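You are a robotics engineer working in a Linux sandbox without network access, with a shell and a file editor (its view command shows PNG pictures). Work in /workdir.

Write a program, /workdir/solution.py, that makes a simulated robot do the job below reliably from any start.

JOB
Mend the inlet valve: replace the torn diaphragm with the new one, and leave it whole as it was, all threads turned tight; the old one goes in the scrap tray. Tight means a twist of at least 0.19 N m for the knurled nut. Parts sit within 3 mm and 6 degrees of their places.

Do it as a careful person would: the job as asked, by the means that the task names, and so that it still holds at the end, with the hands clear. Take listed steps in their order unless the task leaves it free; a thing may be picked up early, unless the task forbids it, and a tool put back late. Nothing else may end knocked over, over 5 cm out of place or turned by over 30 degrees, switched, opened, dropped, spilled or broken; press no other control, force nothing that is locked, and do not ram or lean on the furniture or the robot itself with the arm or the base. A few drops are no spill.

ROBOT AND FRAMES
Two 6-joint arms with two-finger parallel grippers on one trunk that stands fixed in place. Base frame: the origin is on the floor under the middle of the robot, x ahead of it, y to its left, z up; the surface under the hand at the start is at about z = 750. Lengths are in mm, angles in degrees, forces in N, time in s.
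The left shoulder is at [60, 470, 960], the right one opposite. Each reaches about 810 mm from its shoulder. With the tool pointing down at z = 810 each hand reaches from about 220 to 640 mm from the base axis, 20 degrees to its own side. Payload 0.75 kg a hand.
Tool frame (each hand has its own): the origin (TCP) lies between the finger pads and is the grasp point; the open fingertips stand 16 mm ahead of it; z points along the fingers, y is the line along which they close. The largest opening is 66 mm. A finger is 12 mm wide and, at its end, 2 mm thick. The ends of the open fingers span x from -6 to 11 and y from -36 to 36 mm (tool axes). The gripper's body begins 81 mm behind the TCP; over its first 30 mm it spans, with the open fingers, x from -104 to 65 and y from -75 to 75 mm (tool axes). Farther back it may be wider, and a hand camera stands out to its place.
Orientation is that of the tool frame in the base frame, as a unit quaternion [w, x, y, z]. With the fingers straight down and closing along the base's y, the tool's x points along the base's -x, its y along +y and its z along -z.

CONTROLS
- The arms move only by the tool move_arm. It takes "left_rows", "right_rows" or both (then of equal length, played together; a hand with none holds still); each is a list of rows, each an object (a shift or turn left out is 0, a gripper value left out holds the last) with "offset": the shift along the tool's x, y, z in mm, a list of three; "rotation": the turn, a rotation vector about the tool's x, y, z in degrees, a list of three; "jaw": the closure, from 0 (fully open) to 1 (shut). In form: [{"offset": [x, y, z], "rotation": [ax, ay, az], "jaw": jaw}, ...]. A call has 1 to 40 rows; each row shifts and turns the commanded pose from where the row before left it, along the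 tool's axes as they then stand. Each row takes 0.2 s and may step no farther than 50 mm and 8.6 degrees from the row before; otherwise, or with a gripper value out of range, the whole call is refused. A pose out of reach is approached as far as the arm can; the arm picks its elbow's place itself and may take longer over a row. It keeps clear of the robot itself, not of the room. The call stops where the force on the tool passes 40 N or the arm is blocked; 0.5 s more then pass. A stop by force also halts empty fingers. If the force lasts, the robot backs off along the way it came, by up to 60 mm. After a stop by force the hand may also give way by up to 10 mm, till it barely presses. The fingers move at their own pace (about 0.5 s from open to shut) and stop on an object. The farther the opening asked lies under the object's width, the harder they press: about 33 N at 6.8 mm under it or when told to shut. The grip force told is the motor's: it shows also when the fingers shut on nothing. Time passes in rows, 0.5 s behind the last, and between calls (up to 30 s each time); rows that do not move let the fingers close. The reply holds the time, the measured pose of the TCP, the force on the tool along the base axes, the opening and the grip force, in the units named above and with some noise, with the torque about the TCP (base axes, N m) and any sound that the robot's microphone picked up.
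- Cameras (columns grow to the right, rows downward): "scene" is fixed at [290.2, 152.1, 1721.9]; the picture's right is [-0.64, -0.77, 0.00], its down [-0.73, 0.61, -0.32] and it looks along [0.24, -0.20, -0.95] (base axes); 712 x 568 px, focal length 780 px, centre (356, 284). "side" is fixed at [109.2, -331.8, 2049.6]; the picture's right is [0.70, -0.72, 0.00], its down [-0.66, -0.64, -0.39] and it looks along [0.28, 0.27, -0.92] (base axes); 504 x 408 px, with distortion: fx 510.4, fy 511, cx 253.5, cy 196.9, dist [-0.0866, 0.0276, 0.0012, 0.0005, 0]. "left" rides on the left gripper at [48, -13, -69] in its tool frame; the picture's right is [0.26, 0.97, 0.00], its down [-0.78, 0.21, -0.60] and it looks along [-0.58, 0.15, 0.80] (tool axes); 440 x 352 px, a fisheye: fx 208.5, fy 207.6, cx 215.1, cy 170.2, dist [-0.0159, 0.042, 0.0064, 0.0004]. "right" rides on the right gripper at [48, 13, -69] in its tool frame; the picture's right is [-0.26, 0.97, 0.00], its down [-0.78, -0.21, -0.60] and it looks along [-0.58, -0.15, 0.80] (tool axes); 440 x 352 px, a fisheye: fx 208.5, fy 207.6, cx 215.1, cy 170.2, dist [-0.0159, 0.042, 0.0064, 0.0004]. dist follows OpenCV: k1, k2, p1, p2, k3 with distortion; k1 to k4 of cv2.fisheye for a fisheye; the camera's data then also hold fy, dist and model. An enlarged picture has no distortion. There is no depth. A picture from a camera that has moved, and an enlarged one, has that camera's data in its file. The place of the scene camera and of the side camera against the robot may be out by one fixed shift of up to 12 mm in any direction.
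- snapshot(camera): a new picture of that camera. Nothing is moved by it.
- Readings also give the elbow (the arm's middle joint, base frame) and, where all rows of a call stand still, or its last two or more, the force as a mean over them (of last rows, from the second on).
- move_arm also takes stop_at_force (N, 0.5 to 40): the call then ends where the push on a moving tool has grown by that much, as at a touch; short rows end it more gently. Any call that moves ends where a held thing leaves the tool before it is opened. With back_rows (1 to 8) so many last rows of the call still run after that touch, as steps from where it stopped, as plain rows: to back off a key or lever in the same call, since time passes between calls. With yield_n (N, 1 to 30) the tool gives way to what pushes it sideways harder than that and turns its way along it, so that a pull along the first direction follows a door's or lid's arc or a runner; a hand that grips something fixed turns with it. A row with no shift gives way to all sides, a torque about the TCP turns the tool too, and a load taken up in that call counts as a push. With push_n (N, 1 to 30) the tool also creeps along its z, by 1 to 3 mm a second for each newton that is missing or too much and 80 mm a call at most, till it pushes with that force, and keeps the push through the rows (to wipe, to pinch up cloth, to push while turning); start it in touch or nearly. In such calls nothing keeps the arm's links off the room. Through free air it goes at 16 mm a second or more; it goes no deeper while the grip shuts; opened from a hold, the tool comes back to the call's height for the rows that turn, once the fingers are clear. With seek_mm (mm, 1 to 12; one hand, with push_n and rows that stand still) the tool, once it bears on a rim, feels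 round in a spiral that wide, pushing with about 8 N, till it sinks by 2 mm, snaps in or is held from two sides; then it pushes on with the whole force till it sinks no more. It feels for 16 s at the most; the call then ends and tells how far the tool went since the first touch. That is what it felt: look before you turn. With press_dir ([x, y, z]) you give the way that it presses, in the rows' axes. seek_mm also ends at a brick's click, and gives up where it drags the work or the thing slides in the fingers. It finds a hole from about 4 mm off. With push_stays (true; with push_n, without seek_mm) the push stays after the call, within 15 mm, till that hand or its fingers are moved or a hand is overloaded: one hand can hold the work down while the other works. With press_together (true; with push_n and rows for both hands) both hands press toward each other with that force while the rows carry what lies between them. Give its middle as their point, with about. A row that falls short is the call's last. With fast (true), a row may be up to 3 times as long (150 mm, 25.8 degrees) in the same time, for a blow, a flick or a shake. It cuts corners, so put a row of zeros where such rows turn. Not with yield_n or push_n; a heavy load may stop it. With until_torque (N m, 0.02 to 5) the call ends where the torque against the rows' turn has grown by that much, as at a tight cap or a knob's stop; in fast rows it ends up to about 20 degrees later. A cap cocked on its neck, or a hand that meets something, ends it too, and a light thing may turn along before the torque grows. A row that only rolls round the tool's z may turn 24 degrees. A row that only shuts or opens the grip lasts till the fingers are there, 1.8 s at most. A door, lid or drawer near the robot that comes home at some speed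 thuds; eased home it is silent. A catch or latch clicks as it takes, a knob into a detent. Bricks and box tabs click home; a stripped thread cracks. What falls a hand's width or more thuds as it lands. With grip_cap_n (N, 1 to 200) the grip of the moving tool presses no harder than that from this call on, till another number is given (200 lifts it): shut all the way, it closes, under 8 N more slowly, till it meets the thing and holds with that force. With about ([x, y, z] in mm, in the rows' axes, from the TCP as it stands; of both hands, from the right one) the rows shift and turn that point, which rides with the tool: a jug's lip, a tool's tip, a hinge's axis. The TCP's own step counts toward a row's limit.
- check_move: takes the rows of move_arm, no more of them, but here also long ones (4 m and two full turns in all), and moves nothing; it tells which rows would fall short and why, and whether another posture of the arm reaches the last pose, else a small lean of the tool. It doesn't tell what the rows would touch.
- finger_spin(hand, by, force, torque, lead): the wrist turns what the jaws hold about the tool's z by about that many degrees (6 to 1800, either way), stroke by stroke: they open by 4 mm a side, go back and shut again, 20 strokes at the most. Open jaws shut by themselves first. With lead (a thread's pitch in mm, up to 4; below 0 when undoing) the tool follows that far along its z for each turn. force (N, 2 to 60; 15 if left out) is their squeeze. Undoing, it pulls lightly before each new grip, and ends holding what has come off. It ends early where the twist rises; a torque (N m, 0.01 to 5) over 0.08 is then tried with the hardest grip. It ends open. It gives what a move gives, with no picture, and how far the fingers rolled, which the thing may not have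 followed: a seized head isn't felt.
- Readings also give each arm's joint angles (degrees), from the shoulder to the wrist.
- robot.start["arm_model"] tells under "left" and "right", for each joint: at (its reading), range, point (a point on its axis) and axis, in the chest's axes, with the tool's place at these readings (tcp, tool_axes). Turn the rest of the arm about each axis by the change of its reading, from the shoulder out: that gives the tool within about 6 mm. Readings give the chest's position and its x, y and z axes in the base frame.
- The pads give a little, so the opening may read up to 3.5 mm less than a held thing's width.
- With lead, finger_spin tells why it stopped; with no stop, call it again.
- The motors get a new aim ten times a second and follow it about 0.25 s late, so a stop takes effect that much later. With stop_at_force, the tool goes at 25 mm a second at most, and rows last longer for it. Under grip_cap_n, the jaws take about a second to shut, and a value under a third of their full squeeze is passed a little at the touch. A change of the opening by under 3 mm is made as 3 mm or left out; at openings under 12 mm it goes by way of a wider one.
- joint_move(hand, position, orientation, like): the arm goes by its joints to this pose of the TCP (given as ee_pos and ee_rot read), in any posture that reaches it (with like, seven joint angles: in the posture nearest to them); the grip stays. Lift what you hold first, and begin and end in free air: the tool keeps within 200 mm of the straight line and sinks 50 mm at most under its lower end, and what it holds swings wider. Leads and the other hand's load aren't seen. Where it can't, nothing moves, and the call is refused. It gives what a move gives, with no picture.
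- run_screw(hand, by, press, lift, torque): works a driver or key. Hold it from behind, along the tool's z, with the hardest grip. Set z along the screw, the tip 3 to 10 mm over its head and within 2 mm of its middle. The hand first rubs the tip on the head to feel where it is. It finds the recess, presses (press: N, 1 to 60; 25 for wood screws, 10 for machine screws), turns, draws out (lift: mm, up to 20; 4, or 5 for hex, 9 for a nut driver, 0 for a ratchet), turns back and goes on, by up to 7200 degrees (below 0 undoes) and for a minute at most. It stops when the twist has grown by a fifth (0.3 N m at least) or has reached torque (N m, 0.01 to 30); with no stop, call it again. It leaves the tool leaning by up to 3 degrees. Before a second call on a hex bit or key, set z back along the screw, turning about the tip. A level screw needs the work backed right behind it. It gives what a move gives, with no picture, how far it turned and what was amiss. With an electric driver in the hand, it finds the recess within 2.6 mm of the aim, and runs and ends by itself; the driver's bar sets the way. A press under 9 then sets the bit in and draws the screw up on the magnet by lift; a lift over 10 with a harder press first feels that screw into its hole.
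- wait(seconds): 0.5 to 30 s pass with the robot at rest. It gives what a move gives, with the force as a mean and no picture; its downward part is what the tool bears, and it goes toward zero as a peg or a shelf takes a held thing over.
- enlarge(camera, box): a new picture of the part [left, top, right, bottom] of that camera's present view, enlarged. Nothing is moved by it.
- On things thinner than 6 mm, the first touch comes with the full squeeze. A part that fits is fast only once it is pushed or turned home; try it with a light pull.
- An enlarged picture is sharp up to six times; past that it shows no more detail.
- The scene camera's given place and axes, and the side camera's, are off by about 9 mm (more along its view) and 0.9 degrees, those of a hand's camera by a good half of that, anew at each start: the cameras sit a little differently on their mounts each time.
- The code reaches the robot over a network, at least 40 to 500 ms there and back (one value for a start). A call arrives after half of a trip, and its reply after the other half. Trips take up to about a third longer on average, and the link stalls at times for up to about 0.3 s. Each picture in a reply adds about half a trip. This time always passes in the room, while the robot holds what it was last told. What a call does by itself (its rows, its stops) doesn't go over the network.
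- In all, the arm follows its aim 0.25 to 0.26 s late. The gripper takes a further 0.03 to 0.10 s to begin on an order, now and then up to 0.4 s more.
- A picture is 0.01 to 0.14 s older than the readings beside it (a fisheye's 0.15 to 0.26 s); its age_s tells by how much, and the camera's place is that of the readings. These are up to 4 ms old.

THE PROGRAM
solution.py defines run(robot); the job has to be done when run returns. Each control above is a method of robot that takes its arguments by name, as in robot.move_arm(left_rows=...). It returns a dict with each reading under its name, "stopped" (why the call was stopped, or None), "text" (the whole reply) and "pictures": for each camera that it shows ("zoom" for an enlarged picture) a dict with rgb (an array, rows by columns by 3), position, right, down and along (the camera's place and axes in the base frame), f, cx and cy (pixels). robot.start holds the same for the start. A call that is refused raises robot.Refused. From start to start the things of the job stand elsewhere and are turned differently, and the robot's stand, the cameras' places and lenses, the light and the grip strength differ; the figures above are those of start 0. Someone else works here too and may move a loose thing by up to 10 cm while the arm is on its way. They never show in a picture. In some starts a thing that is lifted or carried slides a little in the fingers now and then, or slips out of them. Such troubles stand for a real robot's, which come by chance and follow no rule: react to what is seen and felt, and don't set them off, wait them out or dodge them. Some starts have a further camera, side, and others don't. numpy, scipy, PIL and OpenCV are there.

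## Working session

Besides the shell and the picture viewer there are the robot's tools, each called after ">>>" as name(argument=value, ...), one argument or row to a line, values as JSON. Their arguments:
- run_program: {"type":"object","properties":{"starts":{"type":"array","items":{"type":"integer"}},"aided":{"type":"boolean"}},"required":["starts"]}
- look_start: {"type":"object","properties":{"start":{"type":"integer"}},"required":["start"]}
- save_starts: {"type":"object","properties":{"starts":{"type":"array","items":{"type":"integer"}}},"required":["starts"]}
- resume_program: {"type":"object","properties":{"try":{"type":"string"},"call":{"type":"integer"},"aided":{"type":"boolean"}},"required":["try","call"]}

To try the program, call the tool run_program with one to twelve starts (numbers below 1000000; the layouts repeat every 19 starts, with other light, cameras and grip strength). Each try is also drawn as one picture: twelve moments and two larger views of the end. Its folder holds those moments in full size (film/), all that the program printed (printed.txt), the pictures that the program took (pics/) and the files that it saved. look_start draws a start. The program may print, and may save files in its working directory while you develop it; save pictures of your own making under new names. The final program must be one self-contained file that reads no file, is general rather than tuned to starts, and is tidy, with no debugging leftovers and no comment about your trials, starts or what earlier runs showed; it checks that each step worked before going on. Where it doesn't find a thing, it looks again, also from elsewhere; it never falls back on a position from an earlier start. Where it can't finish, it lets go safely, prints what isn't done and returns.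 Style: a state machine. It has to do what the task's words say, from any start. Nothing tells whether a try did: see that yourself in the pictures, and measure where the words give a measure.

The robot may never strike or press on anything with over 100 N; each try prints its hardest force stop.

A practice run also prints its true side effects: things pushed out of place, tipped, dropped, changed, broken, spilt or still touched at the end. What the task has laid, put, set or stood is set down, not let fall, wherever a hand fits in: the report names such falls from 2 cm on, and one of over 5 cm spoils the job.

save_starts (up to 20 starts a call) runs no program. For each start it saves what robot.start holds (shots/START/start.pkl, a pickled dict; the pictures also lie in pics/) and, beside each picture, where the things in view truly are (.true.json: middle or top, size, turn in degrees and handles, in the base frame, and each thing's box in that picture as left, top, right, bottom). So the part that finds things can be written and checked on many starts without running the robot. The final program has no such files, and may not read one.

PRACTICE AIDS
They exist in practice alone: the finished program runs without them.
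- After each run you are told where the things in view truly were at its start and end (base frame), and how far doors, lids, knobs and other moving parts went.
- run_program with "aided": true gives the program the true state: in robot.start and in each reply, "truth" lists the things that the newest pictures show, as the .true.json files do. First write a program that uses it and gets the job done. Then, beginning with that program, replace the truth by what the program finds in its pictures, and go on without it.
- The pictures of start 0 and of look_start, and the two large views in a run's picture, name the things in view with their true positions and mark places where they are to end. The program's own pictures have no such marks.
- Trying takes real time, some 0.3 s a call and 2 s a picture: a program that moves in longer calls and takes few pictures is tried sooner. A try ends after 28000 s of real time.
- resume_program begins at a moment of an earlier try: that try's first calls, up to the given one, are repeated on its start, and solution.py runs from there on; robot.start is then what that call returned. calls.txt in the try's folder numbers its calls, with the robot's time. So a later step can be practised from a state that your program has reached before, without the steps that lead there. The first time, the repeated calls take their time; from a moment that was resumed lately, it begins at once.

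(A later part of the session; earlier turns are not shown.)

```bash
    def put_back(self):
        if apart(self.survey.valve[:3, 3], self.home[:3, 3]) > 20:
            self.use(self.worker).drag(self.home)
        return 'inspect'

    def inspect(self):
        bench, hand = self.bench, self.use(self.worker)
        hand.face(apply(self.survey.valve, [0, 0, 80]), 0, 0, 0, 200)
        hand.look_at(self.survey, 1.0)
        heights = [hand.nut_height(nut) for nut in bench.nuts]
        if any(height is not None and height > 2.6 for height in heights):
            print('Not done: a nut stands high over its seat.')
        return 'done'

    # ---- steps that several states share

    def spot_for(self, part, shared=False):
        arms = [self.worker.arm] + ([self.helper.arm] if shared else [])
        return self.ground.reserve(part, arms, [self.station, self.survey.valve])

    def lay_aside(self, part, shared=False):
        if part.host is not None:
            self.reach_valve()
            self.use(self.worker).pick(part)
            self.worker.set_down(part, self.spot_for(part, shared))

    def bring(self, part, hand, valve=None):
        """See to it that a part that lies about is at hand; the other arm passes it on if need be."""
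        if part.host is None and hand.has_at_hand(part, valve) or self.bench.bearer(part) is self.survey:
            return
        leans = (0, 12, -12, 24, -24)
        mover = next((other for other in self.hands if part.host is other.arm), None)
        if mover is hand and lean_of(self.bench.pose(part) @ inv(hand.arm.tool @ DOWN)) < 4 * DEG:
            return
        if mover is None:
            pose = self.bench.pose(part)
            mover = hand.handiest(self.hands, lambda other: 5 * (other is not hand) + min(
                other.effort(pose @ grasp) for grasp in other.grasps(part, leans)))
        spot = self.ground.reserve(part, {hand.arm, mover.arm}, [self.station, self.survey.valve])
        self.use(mover).pick(part, leans)
        mover.set_down(part, spot)

    def reach_valve(self):
        """Slide the valve to where the working arm gets straight down on both nuts, unless it is there."""
        hand = self.worker
        for _ in range(3):
            self.station = self.ground.slide_for(hand.arm)
            if apart(self.station[:3, 3], self.survey.valve[:3, 3]) < 8:
                return
            part = self.bench.held_by(hand.arm)
            if part:
                hand.set_down(part, self.spot_for(part))
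            self.use(hand).drag(self.station)

    def tray_spot(self, hand):
        """A place in the tray, in its frame, that a hand gets straight down on; None where there is none."""
        bench = self.bench
        choices = [(min(hand.effort(levelled(bench.tray.local @ spot) @ hand.grasp_on(bench.old, yaw)) for yaw in ANY_TURN)
                    + abs(spot[0, 3]) / 30, spot) for spot in (shift(x, 0, 4) for x in (0, -20, 20))]
        cost, spot = min(choices, key=lambda choice: choice[0])
        return spot if np.isfinite(cost) else None

    def scrap(self, hand):
        old, tray = self.bench.old, self.bench.tray
        if old.host is not tray:
            self.use(hand).pick(old)
            hand.set_down(old, self.tray_spot(hand), tray)

    def refit_spring(self):
        spring, hand = self.bench.spring, self.worker
        hand.insert(spring, self.bench.plunger, 0)
        hand.let_go(spring, self.bench.plunger)
        spring.local = spring.seat

    def locate(self, part, around, reach=140):
        """Search for a part with the hand at work, the other hand and the fixed cameras, till one finds it."""
        hands = [self.active] + [hand for hand in self.hands if hand is not self.active]
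        if self.use(hands[0]).find(part, around, reach):
            return
        for hand in self.hands:
            hand.park()
        for eye in self.cameras:
            if self.bench.find(eye, part, self.bench.board, 400, 180):
                around = part.local
                break
        for hand in sorted(self.hands, key=lambda hand: apart(hand.arm.chain.shoulder, around[:3, 3])):
            if self.use(hand).find(part, around, reach + 60):
                return
        raise Trouble(f'the {part.name} is not to be found', part)

    # ---- when something goes wrong

    def withdraw(self, hand):
        """Take an empty hand off whatever it touches. Gives the part that it was to hold and has lost."""
        arm, part = hand.arm, self.bench.held_by(hand.arm)
        if part and hand.holds(part):
            return None
        arm.relax()
        arm.open_to(min(max(arm.opening + 12, 38), FULL_OPENING) if arm.opening > 20 else 26)
        if part:
            part.host, part.local = hand.origin
        arm.rise(arm.tool[2, 3] + 25, 6.0)
        return part

    def recover(self, part):
        """Get the hand clear, and find the valve and a missing part again."""
        hand = self.active
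        part = self.withdraw(hand) or part
        if self.ground is None:
            return
        hand.find_valve()
        if part is None or self.bench.bearer(part) is hand.arm:
            return
        if part.host is not None:
            hand.face(self.bench.pose(part)[:3, 3], 0, 0, 0, 170)
            if hand.look(part, 3.0, 4.0):
                return
        self.locate(part, self.bench.board if part.local is None else self.bench.pose(part))

    def step(self):
        try:
            self.state = getattr(self, self.state)()
        except (Trouble, self.refused) as trouble:
            print(f'{self.state}: {trouble}')
            self.failures[self.state] = self.failures.get(self.state, 0) + 1
            if self.failures[self.state] > TRIES:
                print(f'Not done: the job stops at {self.state}, and the steps after it are left undone.')
                self.state = 'done'
                return
            try:
                self.recover(getattr(trouble, 'part', None))
            except (Trouble, self.refused) as trouble:
                print(f'recovering: {trouble}')

    def leave(self):
        """Set down what is still held, and take both hands clear."""
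        for hand in sorted(self.hands, key=lambda hand: hand is not self.active):
            try:
                part = self.bench.held_by(hand.arm)
                if part and hand.holds(part):
                    hand.set_down(part, self.ground.reserve(part, [hand.arm], [self.survey.valve]))
                elif hand.arm.tool[2, 3] < hand.cruising_height() - 20:
                    self.withdraw(hand)
                hand.park()
            except (Trouble, self.refused) as trouble:
                print(f'Not done: the {hand.arm.name} hand is not clear: {trouble}')


def run(robot):
    job = Job(robot)
    while job.state != 'done':
        job.step()
    job.leave()
E
cat > exp/dev.py <<'E'

import pickle, sys, time, traceback
np.set_printoptions(precision=2,suppress=True,linewidth=200)
U=np.array([1,1,1,DEG,DEG,DEG])
TRACE=[]; SHOTS=[]; LOG=[]; LAST={}; CUR={}
class Link:
    def __init__(s,robot,n=0): s.r=robot; s.n=n; s.start=robot.start; s.Refused=robot.Refused; s.last=robot.start; s.t=robot.start.get('t',0)
    def __getstate__(s): return {'n':s.n}
    def __setstate__(s,d): s.n=d['n']
    def __getattr__(s,k):
        if k.startswith('__') or k=='r': raise AttributeError(k)
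        def f(**kw):
            s.n+=1; s.last=getattr(s.r,k)(**kw); s.t=s.last.get('t',s.t)
            if s.last.get('stopped'): tr('  STOP',s.last['stopped'][:100])
            return s.last
        return f
def reg():
    import types
    m=types.ModuleType(__name__); m.__dict__.update(globals()); sys.modules[__name__]=m
def tr(*a): TRACE.append('%4d '%CUR['link'].n+' '.join(str(x) for x in a))
def _wrap(cls,name,after=None,before=None):
    f=getattr(cls,name)
    def g(self,*a,**k):
        if before: before(self,*a,**k)
        r=f(self,*a,**k)
        if after: after(self,r,*a,**k)
        return r
    setattr(cls,name,g)
_fit=fit_model
def fit_model(view,solids,guess,prior,others=()):
    f=_fit(view,solids,guess,prior,others); LAST.update(solids=solids,prior=prior,others=others,fit=f,guess=guess); return f
_view=View.__init__
def _vi(self,picture): _view(self,picture); self.pic={**picture,'rgb':None}; self.jpg=cv2.imencode('.jpg',picture['rgb'],[1,95])[1]
View.__init__=_vi
def _keep(eye,nm,f,guess,prior):
    tr('  see#%d'%len(SHOTS),eye.name[0],nm,'%.2f n%d'%(f.share,f.count),(to_vector(inv(guess)@f.pose)/U).round(1))
    SHOTS.append(dict(LAST,tag=nm,pic=eye.view.pic,jpg=eye.view.jpg,call=eye.robot.n,truth=eye.robot.last.get('truth'),cam=eye.camera,mount=getattr(eye,'mount',None),fit=f,guess=guess,prior=prior))
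_wrap(Bench,'fit',lambda s,f,eye,thing,pose,doubt,*a,**k:_keep(eye,getattr(thing,'name','valve')+('@hand' if s.bearer(thing) is eye else ''),f,inv(eye.camera)@pose,doubt))
_wrap(Bench,'see_fingers',lambda s,r,arm:_keep(arm,'fingers',LAST['fit'],LAST['guess'],LAST['prior']))
_wrap(Arm,'settle',lambda s,r,*a,**k:tr('  settle',r.round(1)))
_wrap(Arm,'poise',lambda s,r,pose,*a,**k:tr('  poise',pose_gap(s.chain.pose(s.swung(s.angles,pose[2,3])+s.offsets),pose)[:2].round(1),'up %.1f'%(s.tool[2,3]-pose[2,3]),'elbow %.0f'%(s.angles[2]/DEG)))
_wrap(Arm,'dip',lambda s,r,h:tr('  dip lag %.1f'%(s.tool[2,3]-h),'F %.1f'%s.force[2]))
_wrap(Arm,'sink',lambda s,r,pose,*a,**k:tr('  sink left %.1f'%r,pose_gap(pose,s.tool)[:2].round(1),'F %.1f'%s.force[2]))
_wrap(Arm,'open_to',lambda s,r,o,**k:tr('  jaw',o,s.opening))
_wrap(Arm,'roll_to',lambda s,r,*a,**k:tr('  roll %.0f lag %.1f Mz %.2f op %.1f'%(s.angles[5]/DEG,(s.aim[5]-s.angles[5])/DEG,s.moment[2],s.opening)) if s.opening<30 else 0)
_wrap(Arm,'shove',lambda s,r,f,*a:tr('  shove',f.round(),s.tool[:3,3].round(1),s.force.round(),'yaw %.1f'%(yaw_of(s.tool)/DEG)))
_wrap(Hand,'nut_height',lambda s,r,nut:tr('  height',None if r is None else round(r,1),'count %.1f'%(inv(nut.seat)@nut.local)[2,3]))
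_wrap(Hand,'sits',lambda s,r,p:tr('  sits',r,(to_vector(inv(p.seat)@p.local)/U).round(1)))
_wrap(Hand,'spring_at_tips',lambda s,r:tr('  spring_at_tips',r))
_wrap(Hand,'calibrate_fingers',lambda s,r:tr('CAL',s.arm.name,(s.arm.offsets/DEG).round(1),s.arm.mount[:3,3].round(1),'sag',(s.arm.sag/DEG).round(1)))
_wrap(Ground,'reserve',lambda s,r,p,*a:tr('  spot',p.name,r[:3,3].round()))
_wrap(Hand,'drag',lambda s,r,t:tr('  dragged',(to_vector(inv(t)@s.survey.valve)/U).round(1)),lambda s,t:tr('DRAG',s.survey.valve[:3,3].round(),t[:3,3].round()))
_wrap(Hand,'twist',lambda s,r,*a:tr('  felt %.2f'%r))
for _n in('pick','set_down','insert','spin','twist','find'):
    _wrap(Hand,_n,None,lambda s,p,*a,_n=_n,**k:tr(_n.upper(),s.arm.name,p.name,'t %.0f'%s.arm.robot.t))
_wrap(Job,'recover',None,lambda s,p:tr('RECOVER',p and p.name))
_play=Arm.play
def _logged(self,aims,jaw=None,*a,**o):
    q0,a0=self.angles,self.aim; r=_play(self,aims,jaw,*a,**o); LOG.append((self.name,q0,a0,self.angles,self.aim,self.force,self.moment,len(aims),self.aim_known,self.robot.n)); return r
Arm.play=_logged
_print=print
def print(*a):
    _print(*a,'@%d'%CUR['link'].n if CUR else '')
    if CUR: tr('PRINT',*a)
def save(job,name):
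    reg(); keep=job.refused; job.refused=None; eyes=job.cameras+[h.arm for h in job.hands]; views=[e.view for e in eyes]; snaps=job.snapshots
    for e in eyes: e.view=None
    if job.state not in('plan','bring_near'): job.snapshots=[]
    pickle.dump(job,open(name+'.pkl','wb')); job.refused=keep; job.snapshots=snaps
    for e,v in zip(eyes,views): e.view=v
def dump():
    open('trace.txt','w').write('\n'.join(TRACE)+'\n'); reg(); pickle.dump(SHOTS,open('shots.pkl','wb')); pickle.dump(LOG,open('log.pkl','wb'))
def begin(robot):
    CUR['link']=Link(robot); return Job(CUR['link'])
def load(robot,path):
    reg(); job=pickle.load(open(path,'rb')); link=CUR['link']=job.worker.arm.robot; link.__init__(robot,link.n); job.refused=robot.Refused
    fresh=Bench(job.survey)
    for p,q in zip(job.bench.parts,fresh.parts): p.__dict__.update({k:v for k,v in q.__dict__.items() if k not in('host','local')})
    return job
def drive(job,until='done'):
    try:
        while job.state not in('done',until):
            tr('=== STATE',job.state,'t %.0f'%CUR['link'].t); save(job,'s%04d_%s'%(CUR['link'].n,job.state)); job.step(); dump()
        save(job,'s%04d_%s'%(CUR['link'].n,job.state))
        if job.state=='done': job.leave(); _print('twists',[round(v,2) for v in job.twists.values()])
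    except Exception as e:
        tb=traceback.extract_tb(e.__traceback__); print('CRASH',repr(e)[:200],' < '.join('%s:%d'%(f.name,f.lineno) for f in tb[::-1]))
    dump()
E
rm exp/e[0-9]*.py exp/dev2.py exp/tail.py exp/g*.py exp/f*.py exp/kin*.py
cat > build.sh <<'E'
#!/bin/bash
# build.sh 'python expr using robot' (dev) ;  build.sh  (final)
cd /workdir
if [ -z "$1" ]; then cat src/[a-z]_*.py > solution.py; else (cat src/[a-z]_*.py exp/dev.py; printf '\ndef run(robot):\n    %s\n' "$1") > solution.py; fi
python3 -m py_compile solution.py
E
sed -i "s#+\['/workdir/exp/dev.py','/workdir/exp/dev2.py'\]#+['/workdir/exp/dev.py']#" exp/off.py
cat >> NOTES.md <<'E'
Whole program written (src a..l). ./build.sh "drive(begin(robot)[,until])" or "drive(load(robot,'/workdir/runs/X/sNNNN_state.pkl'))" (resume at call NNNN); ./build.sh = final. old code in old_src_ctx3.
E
./build.sh "drive(begin(robot))"
```

```text
(no output)
```

```bash
cd /workdir && ls && wc -l src/* && cat build.sh && cat src/a_head* src/b_solid* src/c_models*
```

```text
__pycache__
build.sh
exp
old_exp_ctx3
old_src_ctx3
pics
runs
shots
solution.py
src
start0
   90 src/a_head.py
   90 src/b_solid.py
   56 src/c_models.py
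  196 src/d_vision.py
  141 src/e_eyes.py
   58 src/f_chain.py
  252 src/g_arm.py
   95 src/h_survey.py
  168 src/i_bench.py
  114 src/j_ground.py
  410 src/k_hand.py
  318 src/l_job.py
 1988 total
#!/bin/bash
# build.sh 'python expr using robot' (dev) ;  build.sh  (final)
cd /workdir
if [ -z "$1" ]; then cat src/[a-z]_*.py > solution.py; else (cat src/[a-z]_*.py exp/dev.py; printf '\ndef run(robot):\n    %s\n' "$1") > solution.py; fi
python3 -m py_compile solution.py
"""Mend the inlet valve: strip it, swap the diaphragm, build it up again and tighten the nuts.

The arms are soft and their readings are off by millimetres and degrees, so every grasp and every
fit is steered by the hand's camera: small 3-D models of the parts are fitted to the edges in its
pictures. Lengths are in mm; angles are in radians unless a name or a call says degrees.
"""
import copy

import cv2
import numpy as np
from scipy.spatial.transform import Rotation

DEG = np.pi / 180


class Trouble(Exception):
    """A step did not work out. part is the thing, if any, that has to be looked for before the next try."""

    def __init__(self, message, part=None):
        super().__init__(message)
        self.part = part


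# ---------------------------------------------------------------- poses (4 x 4 matrices)

def rigid(rot=None, pos=None):
    pose = np.eye(4)
    if rot is not None:
        pose[:3, :3] = rot
    if pos is not None:
        pose[:3, 3] = pos
    return pose


def shift(x=0.0, y=0.0, z=0.0):
    return rigid(pos=(x, y, z))


def turn(x=0.0, y=0.0, z=0.0):
    return rigid(cv2.Rodrigues(np.array([x, y, z], float))[0])


def inv(pose):
    return rigid(pose[:3, :3].T, -pose[:3, :3].T @ pose[:3, 3])


def from_vector(vec):
    return shift(*vec[:3]) @ turn(*vec[3:])


def to_vector(pose):
    return np.r_[pose[:3, 3], Rotation.from_matrix(pose[:3, :3]).as_rotvec()]


def apply(pose, points):
    return np.asarray(points, float) @ pose[:3, :3].T + pose[:3, 3]


def unit(vec):
    return vec / np.maximum(np.linalg.norm(vec, axis=-1, keepdims=True), 1e-12)


def wrap(angle, period=2 * np.pi):
    return (angle + period / 2) % period - period / 2


def yaw_of(pose):
    return np.arctan2(pose[1, 0], pose[0, 0])


def lean_of(pose):
    return np.arccos(np.clip(pose[2, 2], -1, 1))


def upright(x, y, z, yaw=0.0):
    return shift(x, y, z) @ turn(z=yaw)


def levelled(pose):
    return upright(*pose[:3, 3], yaw_of(pose))


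def apart(first, second):
    """The level distance between points."""
    return np.linalg.norm(np.asarray(first)[..., :2] - np.asarray(second)[..., :2], axis=-1)


def spread(*sigmas):
    """Covariance of a pose from three shifts (mm) and three turns (degrees)."""
    return np.diag(np.square(np.r_[sigmas[:3], np.radians(sigmas[3:])]))


# ---------------------------------------------------------------- convex solids

class Solid:
    """A convex body through rings of equally many corners, made of one stuff."""

    def __init__(self, stuff, rings, at=None, fit=True, creases=False):
        rings = np.array(rings, float)
        if at is not None:
            rings = apply(at, rings)
        self.stuff, self.fit, self.creases = stuff, fit, creases
        levels, n = rings.shape[:2]
        self.corners = rings.reshape(-1, 3)
        self.middle = self.corners.mean(0)
        self.radius = np.linalg.norm(self.corners - self.middle, axis=1).max()
        after = np.roll(rings, -1, axis=1)
        sides = np.cross(after[1:] - rings[:-1], rings[1:] - after[:-1]).reshape(-1, 3)
        ends = [np.cross(rings[k], after[k]).sum(0) for k in (0, -1)]
        normals = unit(np.vstack([sides, ends]))
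        anchors = np.vstack([rings[:-1].reshape(-1, 3), rings[0, :1], rings[-1, :1]])
        normals *= np.sign(np.sum(normals * (anchors - self.middle), axis=1))[:, None]
        self.normals, self.offsets = normals, np.sum(normals * anchors, axis=1)
        index = np.arange(levels * n).reshape(levels, n)
        side = index[:-1]
        below = np.vstack([np.full(n, side.size), side])
        above = np.vstack([side, np.full(n, side.size + 1)])
        self.edges = np.vstack([np.c_[index.ravel(), np.roll(index, -1, 1).ravel()],
                                np.c_[index[:-1].ravel(), index[1:].ravel()]])
        self.faces = np.vstack([np.c_[below.ravel(), above.ravel()],
                                np.c_[side.ravel(), np.roll(side, 1, 1).ravel()]])
        self.sharp = np.sum(normals[self.faces[:, 0]] * normals[self.faces[:, 1]], axis=1) < 0.5

    def moved(self, pose):
        other = copy.copy(self)
        other.corners, other.middle = apply(pose, self.corners), apply(pose, self.middle)
        other.normals = self.normals @ pose[:3, :3].T
        other.offsets = self.offsets + other.normals @ pose[:3, 3]
        return other

    def outline(self, eye):
        """The edges that bound the body as seen from eye, and its creases if they are of use."""
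        front = (self.normals @ eye > self.offsets)[self.faces]
        shown = front[:, 0] != front[:, 1]
        if self.creases:
            shown |= front.all(1) & self.sharp
        return self.edges[shown]

    def hit(self, eye, rays):
        """How far along each unit ray the body is met; infinite where it is missed."""
        far = np.full(len(rays), np.inf)
        to_middle = self.middle - eye
        near = np.flatnonzero(to_middle @ to_middle - (rays @ to_middle) ** 2 < self.radius ** 2)
        if near.size:
            slope = rays[near] @ self.normals.T
            reach = (self.offsets - self.normals @ eye) / np.where(np.abs(slope) < 1e-9, 1e-9, slope)
            enter = np.where(slope < 0, reach, -np.inf).max(1)
            leave = np.where(slope >= 0, reach, np.inf).min(1)
            far[near] = np.where((enter < leave) & (enter > 0), enter, np.inf)
        return far


def round_body(stuff, profile, sides=32, **options):
    """A body of revolution about z from (radius, height) pairs."""
    angle = np.arange(sides) * 2 * np.pi / sides
    return Solid(stuff, [np.c_[r * np.cos(angle), r * np.sin(angle), np.full(sides, z)]
                         for r, z in profile], **options)


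def cylinder(stuff, radius, low, high, **options):
    return round_body(stuff, [(radius, low), (radius, high)], **options)


def disc(stuff, radius, height, **options):
    """A round mark or hole in a level face."""
    return cylinder(stuff, radius, height, height + 0.02, **options)


def block(stuff, length, width, low, high, corner=0.5, bevel=0.0, **options):
    """A box with rounded upright corners and bevelled top and bottom rims."""
    angle = (np.arange(4)[:, None] * 90 + np.linspace(0, 90, 5)).ravel() * DEG
    signs = np.repeat([[1, 1], [-1, 1], [-1, -1], [1, -1]], 5, axis=0)
    centres = signs * [length / 2 - corner, width / 2 - corner]
    levels = [(bevel, low), (0, low + bevel), (0, high - bevel), (bevel, high)] if bevel else [(0, low), (0, high)]
    return Solid(stuff, [np.c_[centres + max(corner - cut, 0.05) * np.c_[np.cos(angle), np.sin(angle)],
                               np.full(20, z)] for cut, z in levels], **options)


def corners_of(solids):
    return np.vstack([solid.corners for solid in solids])


# ---------------------------------------------------------------- the things and the gripper
# A part's origin is the middle of its foot, the board's that of its top.
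# The valve's x runs along its studs to the hose barb, and the coil's socket stands out on the side of -y.

STUD = 38.0
STUD_TOP = 114.0
ALONG_X = shift(z=25) @ turn(y=90 * DEG)

BODY = [
    block('green', 150.3, 96.1, 0, 13, 2.5, 3.3),
    block('white', 96.4, 56.5, 33, 40.8, 2.8),
    block('white', 96, 56, 13, 33, 2.8, fit=False),
    cylinder('white', 8, 48, 76, at=ALONG_X, fit=False),
    cylinder('brass', 13, -60, -48, at=ALONG_X, fit=False),
    cylinder('brass', 6, -72, -60, at=ALONG_X, fit=False),
] + [round_body('steel', [(3, 42), (3, STUD_TOP - 1.2), (2, STUD_TOP)], at=shift(x), sides=16, fit=False)
     for x in (-STUD, STUD)]
PLUNGER = [cylinder('steel', 6, 0, 26.5)]
SPRING = [cylinder('copper', 5.85, 0, 12)]
BONNET = [
    block('black', 96.1, 50.1, 0, 7, 4.2),
    cylinder('brass', 19, 14, 23, fit=False),
    cylinder('black', 10, 7, 62, fit=False),
]
COIL = [
    cylinder('red', 20.55, 0, 29.5),
    block('red', 22, 34.1, 0.4, 11.5, at=shift(y=-27.05)),
    block('white', 20, 13, 11.5, 30.65, 1.2, 0.3, at=shift(y=-35.1)),
    disc('brass', 2, 30.65, at=shift(-4.5, -35.1), sides=16),
    disc('brass', 2, 30.65, at=shift(4.5, -35.1), sides=16),
]
YOKE = [block('steel', 99.9, 30, 0, 7.8, 5, 0.3), disc('black', 11.45, 7.8)]
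NUT = [round_body('brass', [(11.9, 0), (12.38, 0.45), (12.38, 12.8), (11.9, 13.25)])]
TRAY_HALF = np.array([55.0, 42.5])
TRAY = [block('tray', 104, 79, 0, 4, 5)]
TRAY += [block('tray', 108, 3, 4, 22, at=shift(y=side * 41)) for side in (-1, 1)]
TRAY += [block('tray', 3, 83, 4, 22, at=shift(x=side * 53.5)) for side in (-1, 1)]
BOARD_HALF = np.array([310.0, 115.0])
BOARD_THICKNESS = 9.0
BOARD = [block('wood', *2 * BOARD_HALF, -BOARD_THICKNESS, 0)]
TABLE_TOP = 750.0
TABLE = [block('table', 700, 1400, -20, 0, at=shift(x=550))]


def diaphragm_solids(stuff):
    return [cylinder(stuff, 19, 0.5, 4), cylinder(stuff, 9, 4, 21.6, creases=True), disc('black', 6.5, 21.6)]


def finger_solids(opening, fit=False):
    """Both fingers in the tool's frame. Each level: z, the far and the near x, and the faces' offsets."""
    levels = [(16.4, -2.05, 7.95, 0, 1.0, 1.5), (-43.6, -22.7, 18.1, 5.7, 21, 33)]
    return [Solid('finger', [[(far, side * (opening / 2 + inner), z), (near, side * (opening / 2 + inner), z),
                              (near, side * (opening / 2 + near_back), z), (far, side * (opening / 2 + far_back), z)]
                             for z, far, near, inner, far_back, near_back in levels], fit=fit) for side in (-1, 1)]
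```

```bash
cd /workdir && cat src/d_vision* src/e_eyes*
```

```text
# ---------------------------------------------------------------- fitting models to pictures

def log_colour(rgb):
    """Brightness, red against green and yellow against blue, all as logarithms."""
    return np.log(np.asarray(rgb, np.float32) + 10) @ np.float32([[1 / 3, 1, 0.5], [1 / 3, -1, 0.5], [1 / 3, 0, -1]])


# Each stuff's usual colour, and how far its brightness and its two hues stray.
STUFFS = {
    'wood': ((160, 115, 70), (0.25, 0.06, 0.10)),
    'table': ((160, 148, 128), (0.30, 0.06, 0.10)),
    'green': ((55, 72, 52), (0.25, 0.07, 0.10)),
    'white': ((200, 185, 162), (0.35, 0.06, 0.10)),
    'black': ((40, 34, 30), (0.45, 0.12, 0.14)),
    'red': ((140, 30, 24), (0.35, 0.20, 0.15)),
    'tray': ((200, 60, 45), (0.35, 0.20, 0.15)),
    'blue': ((25, 55, 115), (0.40, 0.22, 0.35)),
    'brown': ((95, 62, 40), (0.35, 0.10, 0.14)),
    'copper': ((170, 85, 40), (0.55, 0.18, 0.25)),
    'brass': ((150, 100, 30), (0.55, 0.14, 0.30)),
    'steel': ((160, 140, 125), (0.70, 0.20, 0.22)),
    'finger': ((22, 19, 16), (0.45, 0.15, 0.20)),
    'any': ((110, 95, 80), (1.00, 0.40, 0.45)),
}
STUFF_NAMES = list(STUFFS)
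STUFF_MEAN = log_colour([colour for colour, _ in STUFFS.values()])
STUFF_VAR = np.square([stray for _, stray in STUFFS.values()])


def cast(scene, rays):
    """How far unit rays from the origin go in a scene, a list of (solids, pose), and what stuff they meet."""
    far = np.full(len(rays), np.inf)
    stuff = np.full(len(rays), STUFF_NAMES.index('any'))
    for solids, pose in scene:
        eye, local = inv(pose)[:3, 3], rays @ pose[:3, :3]
        for solid in solids:
            reach = solid.hit(eye, local)
            nearer = reach < far
            far[nearer], stuff[nearer] = reach[nearer], STUFF_NAMES.index(solid.stuff)
    return far, stuff


class View:
    """A pinhole picture."""

    def __init__(self, picture):
        self.rgb = cv2.GaussianBlur(picture['rgb'].astype(np.float32), (0, 0), 0.6)
        self.f = picture['f']
        self.centre = np.array([picture['cx'], picture['cy']]) - 0.5
        self.size = np.array(self.rgb.shape[1::-1])

    def project(self, points):
        return self.f * points[:, :2] / np.maximum(points[:, 2:], 1.0) + self.centre

    def rays(self, pixels):
        return unit(np.c_[(pixels - self.centre) / self.f, np.ones(len(pixels))])

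    def inside(self, pixels, margin=0):
        return np.all((pixels >= margin) & (pixels <= self.size - 1 - margin), axis=-1)

    def colours(self, pixels):
        pixels = np.float32(pixels)
        return cv2.remap(self.rgb, pixels[..., 0], pixels[..., 1], cv2.INTER_LINEAR, borderMode=cv2.BORDER_REPLICATE)


class Edges:
    """Points on a model's visible edges, with the change of colour that is to be expected across each."""

    def __init__(self, view, solids, pose, others, spacing=4.0, guard=3.0):
        eye = inv(pose)[:3, 3]
        points, normals, origin = [np.zeros((0, 3))], [np.zeros((0, 2))], [np.zeros((0, 4))]
        for number, solid in enumerate(solids):
            edges = solid.outline(eye)
            if not solid.fit or not len(edges):
                continue
            seen = apply(pose, solid.corners)
            edges = edges[(seen[edges, 2] > 10).all(1)]
            pixels = view.project(seen)
            step = pixels[edges[:, 1]] - pixels[edges[:, 0]]
            length = np.linalg.norm(step, axis=1)
            ends = np.cumsum(length)
            marks = np.arange(spacing / 2, length.sum(), spacing)
            which = np.searchsorted(ends, marks)
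            part = 1 - (ends[which] - marks) / length[which]
            first, second = solid.corners[edges[which, 0]], solid.corners[edges[which, 1]]
            points.append(first + part[:, None] * (second - first))
            normals.append(unit(step[which])[:, ::-1] * [1, -1])
            origin.append(np.c_[np.full(len(which), number), edges[which], part])
        points, normals, origin = np.vstack(points), np.vstack(normals), np.vstack(origin)
        seen = apply(pose, points)
        pixels = view.project(seen)
        keep = view.inside(pixels, 3)
        points, normals, origin, seen, pixels = (a[keep] for a in (points, normals, origin, seen, pixels))
        probes = np.vstack([pixels + side * normals for side in (-guard, -1.0, 1.0, guard)])
        far, stuff = (a.reshape(4, -1) for a in cast([(solids, pose)] + others, view.rays(probes)))
        depth = np.linalg.norm(seen, axis=1)
        slack = 1.5 + 4 * depth / view.f
        keep = (far[1:3] > depth - slack).all(0) & (stuff[0] == stuff[1]) & (stuff[2] == stuff[3])
        keep &= (stuff[1] != stuff[2]) | np.array([s.creases for s in solids])[origin[:, 0].astype(int)]
        self.points, self.normals, self.origin = points[keep], normals[keep], origin[keep]
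        before, after = stuff[1, keep], stuff[2, keep]
        self.sides = np.c_[before, after]
        self.change = (STUFF_MEAN[after] - STUFF_MEAN[before]) * [0.85, 0.65, 0.62]
        self.stray = STUFF_VAR[after] + STUFF_VAR[before] + np.square(self.change * [0.15, 0.3, 0.3])

    def scan(self, view, pixels, reach, pitch=0.5):
        """Look across each edge. Gives the offsets, the contrast and how well each place matches."""
        lag = int(round(2 / pitch))
        offsets = np.arange(-int(reach / pitch) - lag, int(reach / pitch) + lag + 1) * pitch
        line = pixels[:, None] + offsets[None, :, None] * self.normals[:, None]
        along = 1.2 * self.normals[:, None, ::-1] * [1, -1]
        rgb = (view.colours(line - along) + view.colours(line) + view.colours(line + along)) / 3
        tone = log_colour(rgb)
        change = tone[:, 2 * lag:] - tone[:, :-2 * lag]
        size = np.sum(np.square(change / np.float32([0.22, 0.10, 0.16])), axis=2)
        odd = np.sum(np.square(change - self.change[:, None]) / self.stray[:, None], axis=2)
        match = size / (1 + size) / (1 + odd / 6) ** 3 * view.inside(line[:, lag:-lag], 2)
        contrast = np.linalg.norm(rgb[:, lag + 1:1 - lag] - rgb[:, lag - 1:-lag - 1], axis=2)
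        return offsets[lag:-lag], contrast, match


class Fit:
    """A model's pose in the camera's frame, its information matrix and the share of its edges that were found."""

    def __init__(self, pose, info=None, share=0.0, count=0):
        self.pose, self.share, self.count = pose, share, count
        self.info = np.zeros((6, 6)) if info is None else info


def edge_slopes(view, edges, pose):
    """Pixels of the edge points, and how they move across their edges with the model's own six motions."""
    seen = apply(pose, edges.points)
    pixels = view.project(seen)
    across = np.c_[edges.normals, -np.sum(edges.normals * seen[:, :2], axis=1) / seen[:, 2]] * view.f / seen[:, 2:]
    across = across @ pose[:3, :3]
    return pixels, np.c_[across, np.cross(edges.points, across)]


def coarse_pose(view, solids, guess, prior, others):
    """The best of many poses drawn round the guess, narrowed down in a few rounds."""
    edges = Edges(view, solids, guess, others, spacing=7.0)
    if len(edges.points) < 8:
        return guess
    pixels, slopes = edge_slopes(view, edges, guess)
    sway = np.sqrt(np.einsum('ij,jk,ik->i', slopes, prior, slopes))
    reach = float(np.clip(3 * np.percentile(sway, 80), 6, 90))
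    offsets, _, match = edges.scan(view, pixels, reach, pitch=1.0)
    match = np.float32(np.pad(match - match.mean(1, keepdims=True), ((0, 0), (1, 1))))
    rng, rows = np.random.default_rng(0), np.arange(len(pixels))
    root = np.linalg.cholesky(prior)
    draws = np.vstack([np.zeros(6), 1.2 * rng.standard_normal((2500, 6))])
    for blur in (reach / 8, reach / 16, reach / 32, reach / 64):
        soft = cv2.GaussianBlur(match, (0, 1), max(blur, 0.8))
        soft /= max(float(np.percentile(soft.max(1), 75)), 1e-3)
        moved = np.rint(draws @ root.T @ slopes.T - offsets[0] + 1).astype(int)
        score = soft[rows, np.clip(moved, 0, soft.shape[1] - 1)].mean(1) - 0.004 * np.sum(draws ** 2, axis=1)
        best = draws[np.argsort(-score)[:25]]
        gain = root.T @ slopes.T @ slopes @ root / len(rows) / max(blur, 1.0) ** 2
        jitter = np.linalg.cholesky(np.linalg.inv(2 * gain + 4 * np.eye(6)))
        draws = np.vstack([best, np.repeat(best, 60, axis=0) + rng.standard_normal((1500, 6)) @ jitter.T])
    return guess @ from_vector(root @ best[0])


def edge_offsets(view, edges, pixels, width):
    """For each edge point the offset to the likeliest edge in the picture, and that edge's worth."""
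    offsets, contrast, match = edges.scan(view, pixels, 2.5 * width + 1)
    peak = (contrast[:, 1:-1] >= contrast[:, :-2]) & (contrast[:, 1:-1] > contrast[:, 2:])
    strength = contrast[:, 1:-1] / (contrast.max(1, keepdims=True) + 1e-6)
    worth = peak * match[:, 1:-1] * np.sqrt(strength)
    best = np.argmax(worth * np.exp(-0.5 * (offsets[1:-1] / width) ** 2), axis=1)
    rows = np.arange(len(best))
    low, top, high = (contrast[rows, best + k] for k in range(3))
    return offsets[best + 1] + 0.25 * (high - low) / np.maximum(2 * top - low - high, 1e-3), worth[rows, best]


def fit_model(view, solids, guess, prior, others=()):
    """Fit a model to the picture, from a guess whose covariance in the model's own axes is prior."""
    others = list(others)
    pose = coarse_pose(view, solids, guess, prior, others)
    firmness = np.linalg.inv(prior)
    for width in (4.0, 2.5, 1.6):
        edges = Edges(view, solids, pose, others)
        if len(edges.points) < 8:
            return Fit(pose)
        noise = np.hypot(0.5, 0.12 * view.f / np.linalg.norm(pose[:3, 3]))
        for _ in range(3):
            pixels, slopes = edge_slopes(view, edges, pose)
            offset, worth = edge_offsets(view, edges, pixels, width * noise / 0.6)
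            weight = np.minimum(worth / 0.4, 1) / (1 + (offset / (0.8 * width * noise)) ** 2) ** 2 / (3 * noise) ** 2
            info = slopes.T @ (weight[:, None] * slopes)
            pull = slopes.T @ (weight * offset) - firmness @ to_vector(inv(guess) @ pose)
            pose = pose @ from_vector(np.linalg.solve(info + firmness, pull))
    found = (worth > 0.12) & (np.abs(offset) < 2.2 * noise)
    return Fit(pose, info, found.mean(), int(found.sum()))


# ---------------------------------------------------------------- cameras, and searching their pictures

TONE_SCALE = np.float32([0.45, 0.14, 0.2])
EDGE_WEIGHT = 3.0


def camera_pose(picture):
    axes = np.transpose([picture['right'], picture['down'], picture['along']])
    return rigid(Rotation.from_matrix(axes).as_matrix(), picture['position'])


def camera_pixels(picture, points):
    """Where points, given in a camera's frame, lie in its plain picture."""
    side = np.maximum(np.hypot(points[..., 0], points[..., 1]), 1e-6)
    terms = picture.get('dist', np.zeros(4))
    if picture.get('model') == 'fisheye':
        angle = np.arctan2(side, points[..., 2])
        radius = angle * (1 + sum(k * angle ** (2 * n + 2) for n, k in enumerate(terms)))
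    else:
        slope = np.minimum(side / np.maximum(points[..., 2], 1e-3), 1.5)
        radius = slope * (1 + terms[0] * slope ** 2 + terms[1] * slope ** 4)
    focal = np.array([picture['f'], picture.get('fy', picture['f'])])
    return points[..., :2] * (radius / side)[..., None] * focal + [picture['cx'] - 0.5, picture['cy'] - 0.5]


def template(solids, pose, eye, pitch):
    """Points on and just round a model, and the features that they show on wood and on the bare table."""
    corners = apply(pose, corners_of(solids))
    middle = corners.mean(0)
    rim = int(np.linalg.norm(corners - middle, axis=1).max() / pitch) + 5
    right = unit(np.cross(middle - eye, [0.8, 0.6, 0.0]))
    down = unit(np.cross(middle - eye, right))
    line = np.arange(-rim, rim + 1) * pitch
    rays = unit(middle - eye + line[:, None, None] * right + line[None, :, None] * down)
    far, stuff = (a.reshape(rays.shape[:2]) for a in cast([(solids, shift(*-eye) @ pose)], rays.reshape(-1, 3)))
    hit = np.isfinite(far)
    depth = np.where(hit, far, cv2.erode(np.minimum(far, 1e6), np.ones((7, 7))))
    edge = cv2.morphologyEx(np.uint8(stuff), cv2.MORPH_GRADIENT, np.ones((3, 3))) > 0
    chosen = np.random.default_rng(0).permutation(np.argwhere(depth < 1e6))[:260]
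    chosen = tuple(chosen.T)
    features = [np.c_[STUFF_MEAN[np.where(hit, stuff, STUFF_NAMES.index(ground))[chosen]] / TONE_SCALE,
                      0.8 * EDGE_WEIGHT * edge[chosen]] for ground in ('wood', 'table')]
    return eye + rays[chosen] * depth[chosen][:, None], np.float32(features).transpose(1, 2, 0)


class Snapshot:
    """A camera's whole picture, in which things are looked up by their places in the room."""

    def __init__(self, picture, camera):
        self.picture, self.camera = picture, camera

    def features(self, blur):
        """Each pixel's tone, and how much of an edge lies near it."""
        tone = log_colour(cv2.GaussianBlur(np.float32(self.picture['rgb']), (0, 0), blur)) / TONE_SCALE
        step = np.sum(np.square(cv2.morphologyEx(tone, cv2.MORPH_GRADIENT, np.ones((2 * int(blur + 1) + 1,) * 2))), axis=2)
        return np.dstack([tone, EDGE_WEIGHT * step / (step + 0.5)])

    def layer(self, image, xs, ys, height):
        """What an image of this picture's size holds on a level grid; zero out of view."""
        grid = np.dstack(np.broadcast_arrays(xs[:, None], ys[None], height))
        pixels = np.float32(camera_pixels(self.picture, apply(inv(self.camera), grid)))
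        return cv2.remap(image, pixels[..., 0], pixels[..., 1], cv2.INTER_LINEAR)

    def likeness(self, solids, around, reach, yaws, pitch):
        """How much the picture looks like the model, for each turn and each level shift from the pose around."""
        eye, origin = self.camera[:3, 3], around[:3, 3]
        features = self.features(max(0.4 * pitch * self.picture['f'] / np.linalg.norm(origin - eye), 0.6))
        templates = [template(solids, around @ turn(z=yaw), eye, pitch) for yaw in yaws]
        cells = [np.rint((points - origin) / pitch).astype(int) for points, _ in templates]
        steps, rim = int(reach / pitch), np.abs(np.vstack(cells)[:, :2]).max()
        line = np.arange(-steps - rim, steps + rim + 1) * pitch
        layers = {level: self.layer(features, origin[0] + line, origin[1] + line, origin[2] + level * pitch)
                  for level in np.unique(np.vstack(cells)[:, 2])}
        energies = {level: np.sum(np.square(layer), axis=2) for level, layer in layers.items()}
        scores = []
        for places, (_, wanted) in zip(cells, templates):
            wanted = wanted - wanted.mean(0)
            total = energy = agreement = 0
            for (row, column, level), weights in zip(places, wanted):
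                window = np.s_[rim + row:rim + row + 2 * steps + 1, rim + column:rim + column + 2 * steps + 1]
                seen = np.ascontiguousarray(layers[level][window])
                total, energy = total + seen, energy + energies[level][window]
                agreement = agreement + seen.reshape(-1, 4) @ weights
            variance = energy.ravel() - np.sum(np.square(total), axis=2).ravel() / len(places)
            score = 2 * agreement / (variance[:, None] + np.sum(np.square(wanted), axis=(0, 1)))
            scores.append(score.max(1).reshape(energy.shape))
        return np.array(scores)

    def likely_poses(self, solids, around, reach, yaws, count=4):
        """The poses near around, and on its level, at which the picture looks most like the model."""
        size = np.linalg.norm(corners_of(solids)[:, :2], axis=1).max()
        pitch = float(np.clip(size / 13, 2.5, 8))
        yaws = np.array(yaws)
        scores = self.likeness(solids, around, reach, yaws, pitch)
        line = (np.arange(scores.shape[1]) - scores.shape[1] // 2) * pitch
        best = scores.max()
        for _ in range(count):
            which, row, column = np.unravel_index(np.argmax(scores), scores.shape)
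            if scores[which, row, column] < max(0.15, 0.55 * best):
                return
            yield shift(line[row], line[column]) @ around @ turn(z=yaws[which])
            near = np.hypot(line[:, None] - line[row], line[None] - line[column]) < min(size, 40)
            scores[near & (np.abs(wrap(yaws - yaws[which])) < 50 * DEG)[:, None, None]] = -1


class Eye:
    """A camera that stays where it is."""

    def __init__(self, robot, name):
        picture = robot.start['pictures'][name]
        self.robot, self.name = robot, name
        self.lens = {key: value for key, value in picture.items() if key != 'rgb'}
        self.frame = np.array(picture['rgb'].shape[1::-1])
        self.view = None

    @property
    def camera(self):
        return camera_pose(self.lens)

    def own_parts(self):
        """What the camera sees of its bearer, as entries of a scene."""
        return []

    def note_pose(self, picture):
        """A fixed camera learns nothing from the pose that a picture tells."""

    def snapshot(self):
        picture = self.robot.snapshot(camera=self.name)['pictures'][self.name]
        self.note_pose(picture)
        return Snapshot(picture, self.camera)

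    def zoom(self, points, margin=8):
        """Take a new, enlarged view that holds some points of the room."""
        pixels = camera_pixels(self.lens, apply(inv(self.camera), points))
        low = np.clip(pixels.min(0) - margin, 0, self.frame - 40)
        high = np.clip(pixels.max(0) + margin, low + 40, self.frame)
        picture = self.robot.enlarge(camera=self.name, box=[int(v) for v in np.r_[low, high]])['pictures']['zoom']
        self.note_pose(picture)
        self.view = View(picture)
```

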